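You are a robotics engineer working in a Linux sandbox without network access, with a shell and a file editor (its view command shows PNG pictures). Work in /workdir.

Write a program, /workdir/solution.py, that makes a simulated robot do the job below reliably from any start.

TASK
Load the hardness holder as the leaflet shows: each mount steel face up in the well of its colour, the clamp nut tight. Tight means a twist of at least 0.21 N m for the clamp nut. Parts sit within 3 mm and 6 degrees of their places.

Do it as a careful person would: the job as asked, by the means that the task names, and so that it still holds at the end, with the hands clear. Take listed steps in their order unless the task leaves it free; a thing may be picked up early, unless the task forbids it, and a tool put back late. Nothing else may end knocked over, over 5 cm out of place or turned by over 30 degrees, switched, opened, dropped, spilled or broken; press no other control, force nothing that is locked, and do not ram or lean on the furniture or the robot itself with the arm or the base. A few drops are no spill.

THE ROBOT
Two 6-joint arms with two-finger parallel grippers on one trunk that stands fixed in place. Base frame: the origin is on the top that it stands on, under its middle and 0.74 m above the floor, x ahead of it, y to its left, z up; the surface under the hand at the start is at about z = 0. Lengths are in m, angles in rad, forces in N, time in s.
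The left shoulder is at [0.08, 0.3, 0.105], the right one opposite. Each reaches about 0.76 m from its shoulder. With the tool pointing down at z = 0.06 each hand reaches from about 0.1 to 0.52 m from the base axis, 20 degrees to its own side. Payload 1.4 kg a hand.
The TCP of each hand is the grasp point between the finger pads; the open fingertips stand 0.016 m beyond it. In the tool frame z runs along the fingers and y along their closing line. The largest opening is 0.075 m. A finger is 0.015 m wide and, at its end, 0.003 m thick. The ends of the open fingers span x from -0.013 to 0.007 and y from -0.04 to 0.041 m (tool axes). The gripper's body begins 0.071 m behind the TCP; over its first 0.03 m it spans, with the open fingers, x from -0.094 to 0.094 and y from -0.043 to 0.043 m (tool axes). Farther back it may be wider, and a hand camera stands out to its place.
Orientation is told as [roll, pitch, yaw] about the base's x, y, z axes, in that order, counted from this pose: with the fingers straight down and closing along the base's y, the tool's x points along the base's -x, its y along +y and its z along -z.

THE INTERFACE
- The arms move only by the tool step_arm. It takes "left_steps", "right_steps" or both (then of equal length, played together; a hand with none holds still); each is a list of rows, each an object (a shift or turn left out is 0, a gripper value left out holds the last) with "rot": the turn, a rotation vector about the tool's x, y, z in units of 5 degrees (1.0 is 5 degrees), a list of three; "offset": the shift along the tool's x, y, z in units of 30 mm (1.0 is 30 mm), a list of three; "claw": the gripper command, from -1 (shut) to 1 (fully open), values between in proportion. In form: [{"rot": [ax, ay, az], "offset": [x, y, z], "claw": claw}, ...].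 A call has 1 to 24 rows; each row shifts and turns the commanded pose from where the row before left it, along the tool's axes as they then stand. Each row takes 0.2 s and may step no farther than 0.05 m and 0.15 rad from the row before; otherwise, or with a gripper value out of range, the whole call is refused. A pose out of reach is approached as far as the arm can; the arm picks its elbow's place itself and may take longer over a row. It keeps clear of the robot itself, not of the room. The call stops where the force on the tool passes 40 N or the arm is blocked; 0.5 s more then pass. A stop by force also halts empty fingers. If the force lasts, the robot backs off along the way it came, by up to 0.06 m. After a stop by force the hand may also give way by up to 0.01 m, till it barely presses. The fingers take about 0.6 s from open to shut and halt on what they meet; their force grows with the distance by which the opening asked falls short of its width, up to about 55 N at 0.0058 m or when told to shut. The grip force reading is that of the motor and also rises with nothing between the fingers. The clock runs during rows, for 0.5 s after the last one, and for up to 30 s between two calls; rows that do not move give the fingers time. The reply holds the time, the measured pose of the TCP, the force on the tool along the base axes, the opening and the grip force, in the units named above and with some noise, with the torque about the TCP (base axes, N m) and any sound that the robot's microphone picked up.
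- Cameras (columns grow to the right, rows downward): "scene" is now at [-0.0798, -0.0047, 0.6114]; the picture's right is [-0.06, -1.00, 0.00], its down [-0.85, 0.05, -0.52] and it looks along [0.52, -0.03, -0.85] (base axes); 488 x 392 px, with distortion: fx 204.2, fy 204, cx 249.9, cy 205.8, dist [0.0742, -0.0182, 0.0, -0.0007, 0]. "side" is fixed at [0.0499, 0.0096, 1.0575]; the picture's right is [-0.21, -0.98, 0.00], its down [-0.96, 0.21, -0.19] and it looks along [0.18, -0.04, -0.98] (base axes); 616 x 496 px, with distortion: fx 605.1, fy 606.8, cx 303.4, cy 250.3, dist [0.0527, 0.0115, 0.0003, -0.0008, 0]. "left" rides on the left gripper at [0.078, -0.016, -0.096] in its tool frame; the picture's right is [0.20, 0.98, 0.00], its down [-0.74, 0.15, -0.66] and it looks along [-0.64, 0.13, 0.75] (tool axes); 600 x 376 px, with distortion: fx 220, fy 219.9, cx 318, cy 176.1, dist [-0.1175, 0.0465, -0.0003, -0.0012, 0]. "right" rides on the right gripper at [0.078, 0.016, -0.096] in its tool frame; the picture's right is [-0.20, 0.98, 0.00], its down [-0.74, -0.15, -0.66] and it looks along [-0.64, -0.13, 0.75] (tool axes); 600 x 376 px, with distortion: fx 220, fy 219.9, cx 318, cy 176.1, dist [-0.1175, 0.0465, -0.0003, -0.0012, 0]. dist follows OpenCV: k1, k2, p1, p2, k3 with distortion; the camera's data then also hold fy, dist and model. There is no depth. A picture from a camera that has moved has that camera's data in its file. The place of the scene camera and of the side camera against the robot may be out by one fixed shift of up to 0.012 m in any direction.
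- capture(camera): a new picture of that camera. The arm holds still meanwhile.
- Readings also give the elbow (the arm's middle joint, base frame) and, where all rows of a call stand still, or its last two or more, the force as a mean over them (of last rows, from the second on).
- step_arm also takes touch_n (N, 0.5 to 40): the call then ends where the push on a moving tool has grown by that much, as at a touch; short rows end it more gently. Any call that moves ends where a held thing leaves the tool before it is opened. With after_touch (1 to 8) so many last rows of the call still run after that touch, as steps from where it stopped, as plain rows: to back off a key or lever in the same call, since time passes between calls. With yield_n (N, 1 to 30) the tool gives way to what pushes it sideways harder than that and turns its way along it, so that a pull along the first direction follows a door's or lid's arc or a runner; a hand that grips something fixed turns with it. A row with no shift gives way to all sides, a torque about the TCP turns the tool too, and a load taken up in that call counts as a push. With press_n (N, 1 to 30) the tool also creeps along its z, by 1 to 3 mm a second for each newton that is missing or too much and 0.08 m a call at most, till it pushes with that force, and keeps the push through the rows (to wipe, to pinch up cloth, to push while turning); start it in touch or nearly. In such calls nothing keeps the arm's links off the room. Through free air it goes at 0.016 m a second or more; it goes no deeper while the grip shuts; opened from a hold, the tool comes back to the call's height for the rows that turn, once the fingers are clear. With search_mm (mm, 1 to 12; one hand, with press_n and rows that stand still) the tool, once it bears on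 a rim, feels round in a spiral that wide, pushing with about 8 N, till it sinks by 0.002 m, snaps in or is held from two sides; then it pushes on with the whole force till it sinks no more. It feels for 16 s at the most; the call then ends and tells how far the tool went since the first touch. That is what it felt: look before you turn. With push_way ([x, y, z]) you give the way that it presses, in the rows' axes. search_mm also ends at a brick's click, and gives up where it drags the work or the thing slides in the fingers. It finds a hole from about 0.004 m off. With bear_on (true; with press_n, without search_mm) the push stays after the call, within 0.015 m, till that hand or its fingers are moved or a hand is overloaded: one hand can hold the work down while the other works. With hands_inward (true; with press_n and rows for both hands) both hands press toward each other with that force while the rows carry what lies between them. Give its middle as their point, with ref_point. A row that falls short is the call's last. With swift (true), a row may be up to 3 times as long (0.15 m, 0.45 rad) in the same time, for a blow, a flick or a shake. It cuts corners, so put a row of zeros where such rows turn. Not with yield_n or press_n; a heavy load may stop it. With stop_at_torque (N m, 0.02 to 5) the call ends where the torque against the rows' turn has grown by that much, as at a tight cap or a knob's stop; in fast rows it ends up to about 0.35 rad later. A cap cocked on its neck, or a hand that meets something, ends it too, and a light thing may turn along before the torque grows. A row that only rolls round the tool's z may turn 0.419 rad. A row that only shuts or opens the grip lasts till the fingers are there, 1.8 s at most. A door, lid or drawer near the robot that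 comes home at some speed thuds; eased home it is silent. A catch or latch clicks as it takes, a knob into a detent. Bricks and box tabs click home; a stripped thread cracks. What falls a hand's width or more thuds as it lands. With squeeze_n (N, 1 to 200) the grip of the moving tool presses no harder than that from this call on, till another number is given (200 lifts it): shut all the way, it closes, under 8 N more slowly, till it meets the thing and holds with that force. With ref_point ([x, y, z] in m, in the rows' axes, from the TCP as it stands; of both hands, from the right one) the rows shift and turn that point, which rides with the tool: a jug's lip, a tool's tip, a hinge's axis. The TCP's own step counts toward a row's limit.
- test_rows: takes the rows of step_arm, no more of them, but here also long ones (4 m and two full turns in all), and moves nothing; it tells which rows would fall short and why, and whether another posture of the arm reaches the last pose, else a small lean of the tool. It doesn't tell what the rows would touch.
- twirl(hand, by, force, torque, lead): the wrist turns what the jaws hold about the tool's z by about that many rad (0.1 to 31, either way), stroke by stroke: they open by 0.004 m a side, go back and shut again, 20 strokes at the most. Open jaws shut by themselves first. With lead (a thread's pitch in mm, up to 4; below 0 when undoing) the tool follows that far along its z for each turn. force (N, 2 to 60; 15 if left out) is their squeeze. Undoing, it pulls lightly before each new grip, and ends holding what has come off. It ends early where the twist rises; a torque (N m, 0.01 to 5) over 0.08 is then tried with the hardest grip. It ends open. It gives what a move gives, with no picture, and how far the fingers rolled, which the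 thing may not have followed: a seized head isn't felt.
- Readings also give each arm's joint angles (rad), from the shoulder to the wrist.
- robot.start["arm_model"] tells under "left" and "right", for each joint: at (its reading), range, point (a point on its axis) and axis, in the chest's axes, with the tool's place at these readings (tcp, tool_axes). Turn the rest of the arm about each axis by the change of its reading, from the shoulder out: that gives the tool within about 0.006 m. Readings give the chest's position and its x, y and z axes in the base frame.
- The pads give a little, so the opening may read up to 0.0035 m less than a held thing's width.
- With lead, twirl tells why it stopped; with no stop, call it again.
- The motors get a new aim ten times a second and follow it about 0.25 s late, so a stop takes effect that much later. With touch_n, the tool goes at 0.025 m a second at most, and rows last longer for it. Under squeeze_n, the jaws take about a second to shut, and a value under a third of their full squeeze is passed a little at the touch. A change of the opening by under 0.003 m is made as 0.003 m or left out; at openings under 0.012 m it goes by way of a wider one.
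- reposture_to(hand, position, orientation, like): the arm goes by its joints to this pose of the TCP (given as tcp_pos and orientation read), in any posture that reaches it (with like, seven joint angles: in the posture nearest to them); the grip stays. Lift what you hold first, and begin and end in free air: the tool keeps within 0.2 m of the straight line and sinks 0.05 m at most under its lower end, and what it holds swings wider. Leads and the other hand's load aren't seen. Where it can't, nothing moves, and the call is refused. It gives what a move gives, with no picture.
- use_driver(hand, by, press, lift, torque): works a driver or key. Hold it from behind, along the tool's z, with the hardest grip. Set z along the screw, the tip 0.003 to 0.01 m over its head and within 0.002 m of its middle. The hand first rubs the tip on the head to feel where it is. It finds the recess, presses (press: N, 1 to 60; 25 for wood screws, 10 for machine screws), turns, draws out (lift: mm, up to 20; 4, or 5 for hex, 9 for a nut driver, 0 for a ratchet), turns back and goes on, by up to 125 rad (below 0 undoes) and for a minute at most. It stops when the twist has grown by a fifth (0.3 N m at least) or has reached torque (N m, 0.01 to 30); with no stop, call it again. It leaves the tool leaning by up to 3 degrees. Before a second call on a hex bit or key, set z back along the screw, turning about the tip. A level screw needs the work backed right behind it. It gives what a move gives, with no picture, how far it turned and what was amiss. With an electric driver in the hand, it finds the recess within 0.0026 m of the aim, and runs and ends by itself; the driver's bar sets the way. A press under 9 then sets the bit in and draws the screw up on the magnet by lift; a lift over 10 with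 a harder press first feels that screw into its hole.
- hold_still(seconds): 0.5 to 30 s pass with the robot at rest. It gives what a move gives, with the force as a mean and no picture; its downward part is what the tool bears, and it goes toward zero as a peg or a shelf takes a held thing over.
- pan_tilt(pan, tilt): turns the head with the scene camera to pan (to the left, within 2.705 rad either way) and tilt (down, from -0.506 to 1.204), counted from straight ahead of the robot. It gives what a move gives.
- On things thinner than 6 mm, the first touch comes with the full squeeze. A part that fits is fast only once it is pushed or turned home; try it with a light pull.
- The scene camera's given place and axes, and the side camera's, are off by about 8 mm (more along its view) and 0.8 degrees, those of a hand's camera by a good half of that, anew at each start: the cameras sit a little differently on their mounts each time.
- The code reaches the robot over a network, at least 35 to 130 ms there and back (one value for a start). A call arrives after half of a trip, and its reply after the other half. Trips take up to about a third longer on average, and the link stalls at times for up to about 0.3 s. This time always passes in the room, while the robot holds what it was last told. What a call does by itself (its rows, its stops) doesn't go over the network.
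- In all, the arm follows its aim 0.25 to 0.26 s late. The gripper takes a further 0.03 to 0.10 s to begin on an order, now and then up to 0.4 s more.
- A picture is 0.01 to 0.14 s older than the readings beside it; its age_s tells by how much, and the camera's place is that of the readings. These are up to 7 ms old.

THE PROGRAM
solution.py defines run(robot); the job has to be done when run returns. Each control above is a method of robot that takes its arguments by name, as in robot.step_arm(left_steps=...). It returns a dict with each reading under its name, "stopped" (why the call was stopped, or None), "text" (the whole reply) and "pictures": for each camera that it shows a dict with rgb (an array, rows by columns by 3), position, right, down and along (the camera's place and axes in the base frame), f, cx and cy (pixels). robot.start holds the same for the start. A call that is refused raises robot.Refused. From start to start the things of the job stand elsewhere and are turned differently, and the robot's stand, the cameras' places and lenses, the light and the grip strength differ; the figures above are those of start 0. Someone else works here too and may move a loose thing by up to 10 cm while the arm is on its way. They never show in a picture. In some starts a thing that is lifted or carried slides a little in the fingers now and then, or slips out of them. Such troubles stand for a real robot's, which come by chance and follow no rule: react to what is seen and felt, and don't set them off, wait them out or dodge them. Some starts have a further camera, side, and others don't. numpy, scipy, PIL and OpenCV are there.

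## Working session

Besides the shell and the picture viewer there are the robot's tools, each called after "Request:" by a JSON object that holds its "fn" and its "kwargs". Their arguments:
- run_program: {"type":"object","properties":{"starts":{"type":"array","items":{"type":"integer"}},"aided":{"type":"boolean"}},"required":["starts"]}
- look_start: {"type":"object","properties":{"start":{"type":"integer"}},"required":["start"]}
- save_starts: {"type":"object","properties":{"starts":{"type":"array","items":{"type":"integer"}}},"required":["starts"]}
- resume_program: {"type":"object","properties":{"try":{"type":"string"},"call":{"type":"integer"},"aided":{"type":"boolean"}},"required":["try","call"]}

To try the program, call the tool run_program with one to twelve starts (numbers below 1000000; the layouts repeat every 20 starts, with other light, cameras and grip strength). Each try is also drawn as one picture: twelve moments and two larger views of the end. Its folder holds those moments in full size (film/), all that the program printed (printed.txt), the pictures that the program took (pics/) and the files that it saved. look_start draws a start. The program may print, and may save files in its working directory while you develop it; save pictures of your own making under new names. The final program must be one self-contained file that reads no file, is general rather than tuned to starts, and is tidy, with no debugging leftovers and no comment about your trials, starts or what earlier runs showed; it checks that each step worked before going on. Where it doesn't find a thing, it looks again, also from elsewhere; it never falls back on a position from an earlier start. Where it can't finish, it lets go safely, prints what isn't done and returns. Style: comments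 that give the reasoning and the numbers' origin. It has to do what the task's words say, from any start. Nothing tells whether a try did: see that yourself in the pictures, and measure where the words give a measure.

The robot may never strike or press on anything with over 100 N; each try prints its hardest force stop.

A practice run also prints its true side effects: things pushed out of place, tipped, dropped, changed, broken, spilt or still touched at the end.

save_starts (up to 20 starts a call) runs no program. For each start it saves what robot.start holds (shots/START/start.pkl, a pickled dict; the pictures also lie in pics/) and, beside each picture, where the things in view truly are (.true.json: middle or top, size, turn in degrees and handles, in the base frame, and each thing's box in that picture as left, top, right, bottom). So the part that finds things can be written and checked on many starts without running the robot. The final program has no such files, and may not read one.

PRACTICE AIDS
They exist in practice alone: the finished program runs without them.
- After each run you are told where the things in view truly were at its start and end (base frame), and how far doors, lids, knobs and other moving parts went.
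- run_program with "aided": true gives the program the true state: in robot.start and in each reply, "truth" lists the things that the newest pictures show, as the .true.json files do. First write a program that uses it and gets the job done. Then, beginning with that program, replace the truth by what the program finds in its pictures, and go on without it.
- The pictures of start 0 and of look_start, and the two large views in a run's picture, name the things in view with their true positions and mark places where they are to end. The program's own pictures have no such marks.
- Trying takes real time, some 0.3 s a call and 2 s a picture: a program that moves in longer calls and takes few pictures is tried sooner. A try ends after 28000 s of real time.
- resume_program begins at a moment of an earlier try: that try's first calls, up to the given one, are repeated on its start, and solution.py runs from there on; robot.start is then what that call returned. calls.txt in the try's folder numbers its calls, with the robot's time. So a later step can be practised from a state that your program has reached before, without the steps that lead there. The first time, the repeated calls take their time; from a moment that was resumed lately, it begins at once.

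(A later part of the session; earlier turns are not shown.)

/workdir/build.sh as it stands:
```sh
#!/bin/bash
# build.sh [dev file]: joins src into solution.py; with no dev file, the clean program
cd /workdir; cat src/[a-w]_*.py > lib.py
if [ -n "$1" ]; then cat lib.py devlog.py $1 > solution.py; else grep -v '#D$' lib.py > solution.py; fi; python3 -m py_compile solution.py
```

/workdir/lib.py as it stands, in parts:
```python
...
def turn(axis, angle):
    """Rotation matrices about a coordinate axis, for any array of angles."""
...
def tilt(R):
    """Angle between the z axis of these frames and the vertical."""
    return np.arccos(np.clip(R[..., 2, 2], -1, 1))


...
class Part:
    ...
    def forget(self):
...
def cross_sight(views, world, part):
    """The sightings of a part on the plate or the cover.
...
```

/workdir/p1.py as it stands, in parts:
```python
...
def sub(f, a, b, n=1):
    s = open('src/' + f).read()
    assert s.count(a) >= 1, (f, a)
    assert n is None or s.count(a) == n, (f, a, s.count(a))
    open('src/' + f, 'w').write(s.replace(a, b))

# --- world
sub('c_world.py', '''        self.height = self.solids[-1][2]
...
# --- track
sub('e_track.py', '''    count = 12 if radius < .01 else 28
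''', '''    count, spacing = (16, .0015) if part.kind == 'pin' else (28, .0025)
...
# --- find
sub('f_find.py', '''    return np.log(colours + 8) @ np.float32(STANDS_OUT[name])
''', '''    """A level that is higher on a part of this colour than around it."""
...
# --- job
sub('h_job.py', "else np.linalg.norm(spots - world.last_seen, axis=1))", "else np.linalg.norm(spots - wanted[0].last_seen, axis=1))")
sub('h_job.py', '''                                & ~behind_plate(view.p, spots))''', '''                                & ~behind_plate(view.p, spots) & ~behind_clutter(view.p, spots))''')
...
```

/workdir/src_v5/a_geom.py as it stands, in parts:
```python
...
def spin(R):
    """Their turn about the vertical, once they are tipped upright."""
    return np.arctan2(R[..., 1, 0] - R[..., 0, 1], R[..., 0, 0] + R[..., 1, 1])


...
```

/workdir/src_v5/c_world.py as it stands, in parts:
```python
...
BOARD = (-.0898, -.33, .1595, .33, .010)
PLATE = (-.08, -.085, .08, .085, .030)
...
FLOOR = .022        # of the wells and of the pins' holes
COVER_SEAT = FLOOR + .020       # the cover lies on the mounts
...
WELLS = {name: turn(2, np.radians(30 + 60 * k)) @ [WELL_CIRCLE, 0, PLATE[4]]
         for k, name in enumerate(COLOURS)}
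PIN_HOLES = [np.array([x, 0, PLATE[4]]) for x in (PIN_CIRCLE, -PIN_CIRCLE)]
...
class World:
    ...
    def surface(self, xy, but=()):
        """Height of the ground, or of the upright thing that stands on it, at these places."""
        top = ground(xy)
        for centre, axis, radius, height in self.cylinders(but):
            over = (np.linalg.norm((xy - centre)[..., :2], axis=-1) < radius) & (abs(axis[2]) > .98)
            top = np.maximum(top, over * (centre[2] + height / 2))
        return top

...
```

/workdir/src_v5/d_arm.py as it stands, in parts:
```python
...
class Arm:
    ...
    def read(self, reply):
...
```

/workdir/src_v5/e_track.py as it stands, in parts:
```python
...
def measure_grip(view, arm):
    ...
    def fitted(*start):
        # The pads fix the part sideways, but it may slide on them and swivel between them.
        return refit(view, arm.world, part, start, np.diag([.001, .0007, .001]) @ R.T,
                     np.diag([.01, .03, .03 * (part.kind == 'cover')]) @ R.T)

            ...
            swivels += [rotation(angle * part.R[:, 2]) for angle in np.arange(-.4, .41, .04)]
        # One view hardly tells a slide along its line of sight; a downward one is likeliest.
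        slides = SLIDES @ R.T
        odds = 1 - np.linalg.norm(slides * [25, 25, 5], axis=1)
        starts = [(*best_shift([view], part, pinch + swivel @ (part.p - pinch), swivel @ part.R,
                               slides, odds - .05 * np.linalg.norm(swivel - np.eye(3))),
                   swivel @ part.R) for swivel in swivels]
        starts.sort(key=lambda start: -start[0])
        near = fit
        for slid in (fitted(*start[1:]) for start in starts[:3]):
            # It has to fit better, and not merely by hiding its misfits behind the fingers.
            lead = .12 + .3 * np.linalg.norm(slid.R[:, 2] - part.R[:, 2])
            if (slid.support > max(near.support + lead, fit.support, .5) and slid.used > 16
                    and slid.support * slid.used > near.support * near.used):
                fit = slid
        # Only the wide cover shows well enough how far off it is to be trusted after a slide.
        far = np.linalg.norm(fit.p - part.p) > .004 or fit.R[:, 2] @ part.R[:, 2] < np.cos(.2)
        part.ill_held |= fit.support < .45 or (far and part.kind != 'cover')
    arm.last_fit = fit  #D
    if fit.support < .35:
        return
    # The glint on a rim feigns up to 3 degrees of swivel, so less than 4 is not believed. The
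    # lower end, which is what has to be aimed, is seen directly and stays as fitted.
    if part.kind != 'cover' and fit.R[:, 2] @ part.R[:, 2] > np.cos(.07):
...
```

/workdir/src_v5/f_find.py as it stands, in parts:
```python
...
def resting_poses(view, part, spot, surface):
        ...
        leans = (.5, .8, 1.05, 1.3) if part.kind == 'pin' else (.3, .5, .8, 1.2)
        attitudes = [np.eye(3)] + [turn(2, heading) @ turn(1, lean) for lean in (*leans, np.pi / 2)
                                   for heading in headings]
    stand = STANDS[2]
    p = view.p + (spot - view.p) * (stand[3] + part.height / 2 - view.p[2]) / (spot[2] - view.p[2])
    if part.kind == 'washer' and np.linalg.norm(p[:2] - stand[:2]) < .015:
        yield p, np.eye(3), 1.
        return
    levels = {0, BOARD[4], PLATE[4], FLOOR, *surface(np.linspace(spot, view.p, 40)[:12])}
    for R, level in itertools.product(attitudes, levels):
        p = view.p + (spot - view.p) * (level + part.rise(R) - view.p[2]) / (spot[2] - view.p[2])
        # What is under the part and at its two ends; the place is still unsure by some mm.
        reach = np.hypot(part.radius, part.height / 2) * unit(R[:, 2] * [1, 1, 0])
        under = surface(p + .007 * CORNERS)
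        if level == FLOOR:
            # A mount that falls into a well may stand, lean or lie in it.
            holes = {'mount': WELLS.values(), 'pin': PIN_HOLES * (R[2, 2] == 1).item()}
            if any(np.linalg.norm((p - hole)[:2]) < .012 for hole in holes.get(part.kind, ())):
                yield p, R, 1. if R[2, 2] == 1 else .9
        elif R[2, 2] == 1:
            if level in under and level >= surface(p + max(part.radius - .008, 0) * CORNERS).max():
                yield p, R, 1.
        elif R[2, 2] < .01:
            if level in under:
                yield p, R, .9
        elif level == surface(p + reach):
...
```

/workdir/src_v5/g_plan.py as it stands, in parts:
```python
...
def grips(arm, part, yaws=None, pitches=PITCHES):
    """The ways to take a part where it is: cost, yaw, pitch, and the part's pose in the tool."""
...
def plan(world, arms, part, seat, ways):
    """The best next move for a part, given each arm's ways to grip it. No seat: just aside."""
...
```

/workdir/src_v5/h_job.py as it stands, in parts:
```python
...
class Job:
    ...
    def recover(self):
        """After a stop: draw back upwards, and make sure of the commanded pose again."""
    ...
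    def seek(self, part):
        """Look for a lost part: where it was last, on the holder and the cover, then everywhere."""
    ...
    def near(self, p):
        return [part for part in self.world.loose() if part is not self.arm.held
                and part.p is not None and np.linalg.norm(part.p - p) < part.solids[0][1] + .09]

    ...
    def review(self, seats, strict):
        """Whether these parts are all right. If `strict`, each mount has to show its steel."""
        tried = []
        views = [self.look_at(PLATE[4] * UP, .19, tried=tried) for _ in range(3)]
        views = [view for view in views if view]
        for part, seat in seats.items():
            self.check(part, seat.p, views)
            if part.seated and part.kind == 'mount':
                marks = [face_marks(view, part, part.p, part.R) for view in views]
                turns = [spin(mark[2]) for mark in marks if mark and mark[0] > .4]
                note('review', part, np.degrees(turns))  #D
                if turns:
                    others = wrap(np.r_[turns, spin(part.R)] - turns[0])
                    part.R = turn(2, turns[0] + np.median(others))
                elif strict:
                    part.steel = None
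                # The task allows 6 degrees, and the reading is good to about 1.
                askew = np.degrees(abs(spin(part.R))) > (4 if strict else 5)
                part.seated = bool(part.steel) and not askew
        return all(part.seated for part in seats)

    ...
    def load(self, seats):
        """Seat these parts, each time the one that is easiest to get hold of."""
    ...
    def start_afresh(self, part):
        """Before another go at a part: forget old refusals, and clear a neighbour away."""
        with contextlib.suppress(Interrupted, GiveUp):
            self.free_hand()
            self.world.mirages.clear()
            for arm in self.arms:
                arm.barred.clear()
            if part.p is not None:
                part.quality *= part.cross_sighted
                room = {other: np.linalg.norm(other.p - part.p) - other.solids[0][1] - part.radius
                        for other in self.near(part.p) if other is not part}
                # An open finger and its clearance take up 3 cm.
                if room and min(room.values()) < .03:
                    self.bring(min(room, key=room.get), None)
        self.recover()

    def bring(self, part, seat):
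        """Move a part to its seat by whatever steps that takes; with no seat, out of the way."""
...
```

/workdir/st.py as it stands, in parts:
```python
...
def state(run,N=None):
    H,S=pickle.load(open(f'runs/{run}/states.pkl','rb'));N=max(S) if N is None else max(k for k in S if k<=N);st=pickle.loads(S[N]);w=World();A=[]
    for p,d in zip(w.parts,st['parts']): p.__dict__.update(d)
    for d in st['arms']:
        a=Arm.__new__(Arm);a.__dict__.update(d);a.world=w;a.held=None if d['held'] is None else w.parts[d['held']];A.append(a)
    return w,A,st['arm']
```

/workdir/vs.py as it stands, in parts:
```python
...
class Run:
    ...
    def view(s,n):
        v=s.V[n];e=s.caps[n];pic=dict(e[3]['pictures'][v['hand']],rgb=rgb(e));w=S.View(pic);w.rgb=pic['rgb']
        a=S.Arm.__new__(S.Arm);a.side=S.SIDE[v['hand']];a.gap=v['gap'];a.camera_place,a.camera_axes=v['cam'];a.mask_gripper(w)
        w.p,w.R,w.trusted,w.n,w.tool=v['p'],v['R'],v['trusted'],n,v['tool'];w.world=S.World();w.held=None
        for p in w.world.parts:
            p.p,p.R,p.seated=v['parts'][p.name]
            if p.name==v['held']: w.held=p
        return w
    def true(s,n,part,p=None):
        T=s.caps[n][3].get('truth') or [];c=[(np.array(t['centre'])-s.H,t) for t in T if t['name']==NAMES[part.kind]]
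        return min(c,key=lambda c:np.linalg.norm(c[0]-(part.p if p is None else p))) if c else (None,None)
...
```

```bash
cd /workdir && export OMP_NUM_THREADS=1 OPENBLAS_NUM_THREADS=1; cat > p20.py <<'E'
exec(open('p1.py').read().split('# --- world')[0])
sub('h_job.py','''                # The task allows 6 degrees, and the reading is good to about 1.
                askew = np.degrees(abs(spin(part.R))) > (4 if strict else 5)
''','''                # The task allows 6 degrees; the reading is good to 1, and the cover may drag by 2.
                askew = np.degrees(abs(spin(part.R))) > (3.2 if strict else 4)
''')
sub('e_track.py','''        near = fit
        for slid in (fitted(*start[1:]) for start in starts[:3]):
            # It has to fit better, and not merely by hiding its misfits behind the fingers.
            lead = .12 + .3 * np.linalg.norm(slid.R[:, 2] - part.R[:, 2])
            if (slid.support > max(near.support + lead, fit.support, .5) and slid.used > 16
                    and slid.support * slid.used > near.support * near.used):
                fit = slid
''','''        near, best = fit, fit.support + .12
        for slid in (fitted(*start[1:]) for start in starts[:3]):
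            # A disc's silhouette suits two swivels; the smaller is the likelier. And it has to
            # fit better not merely by hiding its misfits behind the fingers.
            merit = slid.support - .3 * np.linalg.norm(slid.R[:, 2] - part.R[:, 2])
            if (merit > best and slid.support > .5 and slid.used > 16
                    and slid.support * slid.used > near.support * near.used):
                fit, best = slid, merit
''')
sub('f_find.py','''    levels = {0, BOARD[4], PLATE[4], FLOOR, *surface(np.linspace(spot, view.p, 40)[:12])}
''','''    # A mount that falls into a well may stand, lean or lie in it. The nut's hub fits a window.
    sunk = COVER_SEAT if part.kind == 'nut' else FLOOR
    levels = {0, BOARD[4], PLATE[4], sunk, *surface(np.linspace(spot, view.p, 40)[:12])}
''')
sub('f_find.py','''        if level == FLOOR:
            # A mount that falls into a well may stand, lean or lie in it.
            holes = {'mount': WELLS.values(), 'pin': PIN_HOLES * (R[2, 2] == 1).item()}
''','''        if level == sunk:
            holes = {'mount': WELLS.values(), 'pin': PIN_HOLES * (R[2, 2] == 1).item(),
                     'nut': [*WELLS.values()] * (under.max() > PLATE[4] and R[2, 2] > .8).item()}
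''')
sub('h_job.py','''        """Before another go at a part: forget old refusals, and clear a neighbour away."""
''','''        """Before another go at a part: forget old refusals, and dig it out if it is hemmed in."""
''')
sub('h_job.py','''                room = {other: np.linalg.norm(other.p - part.p) - other.solids[0][1] - part.radius
                        for other in self.near(part.p) if other is not part}
                # An open finger and its clearance take up 3 cm.
                if room and min(room.values()) < .03:
                    self.bring(min(room, key=room.get), None)
        self.recover()
''','''                for other in in_the_way(self.world, self.arms, part):
                    other.seated = False
                    self.bring(other, None)
        self.recover()
''')
E
sed -n 1,12p p1.py; grep -n "def set_down" -A3 src/h_job.py | head -3; cat t42.py t40.py
```

```text
import re
def sub(f, a, b, n=1):
    s = open('src/' + f).read()
    assert s.count(a) >= 1, (f, a)
    assert n is None or s.count(a) == n, (f, a, s.count(a))
    open('src/' + f, 'w').write(s.replace(a, b))

# --- world
sub('c_world.py', '''        self.height = self.solids[-1][2]
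        self.forget()

    def forget(self):
462:    def set_down(self, part, move):
463-        arm, world = self.arm, self.world
464-        arm.travel(arm.solve(*self.holding_at(move.p + .025 * UP, move.R))[0],
import time
from vs import *
from lib import *
for run,lo,hi,c in (('021_start100',447,505,[49,-84,42]),('021_start101',423,470,[35,-92,42])):
    R=Run(run);c=np.array(c)*1e-3
    for n in sorted(R.V):
        if not lo<=n<=hi: continue
        v=R.view(n);w=v.world
        if not v.shows(c,0): continue
        t=time.time();f=fallen_cover(v,w)
        print(run,n,v.trusted,'d %.2f'%np.linalg.norm(c-v.p),'%.1fs'%(time.time()-t),(f.p-c)*1e3,'T%.0f y%.0f sup %.2f view %.2f like %.2f'%(np.degrees(tilt(f.R)),np.degrees(spin(f.R)),f.support,f.in_view,likeness(v,w,w.cover,f.p,f.R)))
"""real troubled grips: replay"""
import sys,time
from t31 import *
for run,lo,hi in (('021_start106',367,428),('021_start115',534,553),('021_start113',449,456),('020_start85',369,380),('021_start106',249,258)):
    R=Run(run);a=A();part=None
    for n in sorted(R.V):
        if not lo<=n<=hi or not R.V[n]['held']: continue
        v=R.view(n);a.tool=p,T=v.tool;a.world=v.world;h=v.held
        if part is None: a.grip=(T.T@(h.p-p),T.T@h.R);a.taken_at=None
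        h.p,h.R=p+T@a.grip[0],T@a.grip[1];h.steel='seen';a.held=part=h
        t0=time.time();h.ill_held=False;S.measure_grip(v,a);ok=h.ill_held;c,t=R.true(n,h)
        print(run,n,h.name,ok,'err',(h.p-c)*1e3,'T %.0f %.0f'%(np.degrees(S.tilt(h.R)),t['tilt']),'sup %.2f %d'%(a.last_fit.support,a.last_fit.used),a.grip[0]*1e3,'%.2fs'%(time.time()-t0))
```

```bash
cd /workdir && export OMP_NUM_THREADS=1 OPENBLAS_NUM_THREADS=1; python3 - <<'E'
s=open('p20.py').read()
s=s.replace("""'''                for other in in_the_way(self.world, self.arms, part):
                    other.seated = False
                    self.bring(other, None)
        self.recover()
''')""","""'''                others = in_the_way(self.world, self.arms, part)
                for moving in [*others, part] if others else ():
                    moving.seated = False
                    self.bring(moving, None)
        self.recover()
''')""")
s+='''
sub('g_plan.py',\'\'\'def standing_costs(\'\'\',\'\'\'def in_the_way(world, arms, part):
    """The neighbours, two at most, that had best be taken away before the part is gripped."""
    def cost_without(others):
        places = [other.p for other in others]
        for other in others:
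            other.p = None
        cost = min(grips(arm, part)[0].min(initial=np.inf) for arm in arms)
        for other, p in zip(others, places):
            other.p = p
        return cost + len(others)

    # An open finger and its clearance take up 3 cm. What is under the cover has to stay.
    near = [other for other in world.parts if other is not part and other.p is not None
            and np.linalg.norm(other.p - part.p) < other.solids[0][1] + part.radius + .03
            and (part.kind in ('mount', 'pin') or not other.seated)]
    return min((others for count in range(3) for others in itertools.combinations(near, count)),
               key=cost_without)


def standing_costs(\'\'\')
sub('h_job.py',\'\'\'            costs = [-1] if part.p is None else [cost for arm in self.arms
                                                 for cost in grips(arm, part)[0][:1]]
            return failures[part], min(costs, default=np.inf)
\'\'\',\'\'\'            return failures[part], -1 if part.p is None else grip_cost(self.arms, part)
\'\'\')
sub('g_plan.py',\'\'\'min(grips(arm, part)[0].min(initial=np.inf) for arm in arms)
\'\'\',\'\'\'grip_cost(arms, part)
\'\'\')
sub('g_plan.py',\'\'\'def in_the_way(\'\'\',\'\'\'def grip_cost(arms, part):
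    return min(grips(arm, part)[0].min(initial=np.inf) for arm in arms)


def in_the_way(\'\'\')
sub('h_job.py',\'\'\'        for _ in range(24):
            try:
                if self.arm and self.arm.held is part:\'\'\',\'\'\'        searches = 0
        for _ in range(24):
            try:
                if self.arm and self.arm.held is part:\'\'\')
sub('h_job.py',\'\'\'                        return
                    self.seek(part)
\'\'\',\'\'\'                        return
                    searches += 1
                    if searches > 3:
                        break
                    self.seek(part)
\'\'\')
'''
open('p20.py','w').write(s)
E
python3 t40.py > /tmp/before.txt 2>&1; python3 p20.py && ./build.sh && python3 t44.py; python3 t40.py > /tmp/after.txt 2>&1; diff <(sed 's/ [0-9.]*s$//' /tmp/before.txt) <(sed 's/ [0-9.]*s$//' /tmp/after.txt) | cut -c1-170
cat > t45.py <<'E'
from st import *
import sys,time,pickle
for run,name in (('022_start134','second'),('022_start125','yellow')):
    w,A,_=state(run)
    V=pickle.load(open(f'runs/{run}/views.pkl','rb'));v=V[max(V)]
    for p in w.parts: p.p,p.R,p.seated=v['parts'][p.name]
    for a in A:a.held=None
    part=[p for p in w.parts if p.name.startswith(name)][0]
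    if name=='second': part.p,part.R=np.array([-.0511,.0017,.036]),turn(1,np.pi/2)
    else: part.p,part.R=np.array([-.013,-.0285,.045]),turn(2,.477)@turn(1,np.pi/2)
    t=time.time();os=in_the_way(w,A,part);print(run,[o.name for o in os],'%.1fs'%(time.time()-t))
    for o in os:
        o.seated=False;m=plan(w,A,o,None,{a:grips(a,o) for a in A});print('  ',o.name,m.cost,m.p);o.p,o.R=m.p,m.R
    m=plan(w,A,part,None,{a:grips(a,part) for a in A});print('  ',part.name,m.cost,m.p,m.pitch,m.R is not None and m.R[:,2])
E
python3 t45.py
cat > t49.py <<'E'
import time
from vs import *
from lib import *
for run,lo,hi in (('022_start127',749,753),('021_start113',428,434),('021_start110',462,468),('021_start115',670,676)):
    R=Run(run);vs=[R.view(n) for n in sorted(R.V) if lo<=n<=hi];w=vs[-1].world;w.nut.forget()
    t=time.time();fits=cross_sight([v for v in vs if v.trusted],w,w.nut)
    for f in sorted(fits,key=lambda f:-f.score)[:2]:
        c,tr=R.true(vs[-1].n,w.nut,f.p)
        print(run,len(vs),f.p*1e3,'T%.0f h%.0f sc %.2f'%(np.degrees(tilt(f.R)),np.degrees(np.arctan2(f.R[1,2],f.R[0,2])),f.score),'true',c*1e3,tr['tilt'],'%.1fs'%(time.time()-t))
E
python3 t49.py
```

```text
attrs never read []
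022_start134 ['yellow mount', 'white mount'] 0.0s
   yellow mount 2.662724239773844 [ 0.02 -0.14  0.02]
   white mount 2.5005208096985285 [-0.06 -0.11  0.02]
   second guide pin 14.919411574925544 [-0.02 -0.17  0.02] 0.0 [ 0.26 -0.97  0.  ]
022_start125 ['black mount'] 0.0s
   black mount 2.506193405496874 [-0.06 -0.14  0.02]
   yellow mount 15.829338492669443 [-0.06  0.19  0.03] -0.4188790204786391 [ 0.7   0.7  -0.14]
022_start127 3 [-44.   24.4  53.3] T15 h130 sc 0.73 true [-44.  24.  53.] 14 8.2s
022_start127 3 [-44.2  24.4  55.1] T0 h0 sc 0.68 true [-44.  24.  53.] 14 8.2s
021_start113 4 [ 5.4 51.1 53.4] T18 h171 sc 0.66 true [ 6. 52. 54.] 25 14.1s
021_start113 4 [ 5.6 51.6 54.9] T28 h174 sc 0.64 true [ 6. 52. 54.] 25 14.1s
021_start110 4 [-25.7  58.5  55. ] T0 h0 sc 0.41 true [-26.  58.  55.] 0 14.0s
021_start110 4 [-25.9  58.4  55. ] T0 h0 sc 0.40 true [-26.  58.  55.] 0 14.0s
021_start115 4 [-68.2 -11.5  54.9] T0 h0 sc 0.58 true [-68. -12.  55.] 0 15.0s
021_start115 4 [-68.1 -12.   54.9] T0 h0 sc 0.57 true [-68. -12.  55.] 0 15.0s
```

```bash
cd /workdir && ./build.sh && python3 t44.py && awk 'length>100' solution.py | wc -l && wc -l solution.py && md5sum solution.py && cp solution.py clean_v1.py && grep -n "note(\|#D\|truth" solution.py | head
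```

```text
attrs never read []
0
2355 solution.py
bec6c5e3fb2f101e6d9a87d6432de703  solution.py
618:        self.note(reading('tcp_pos'),
623:    def note(self, p, R):
696:        self.note(view.p - view.R @ axes @ place - shift, view.R @ axes)
```

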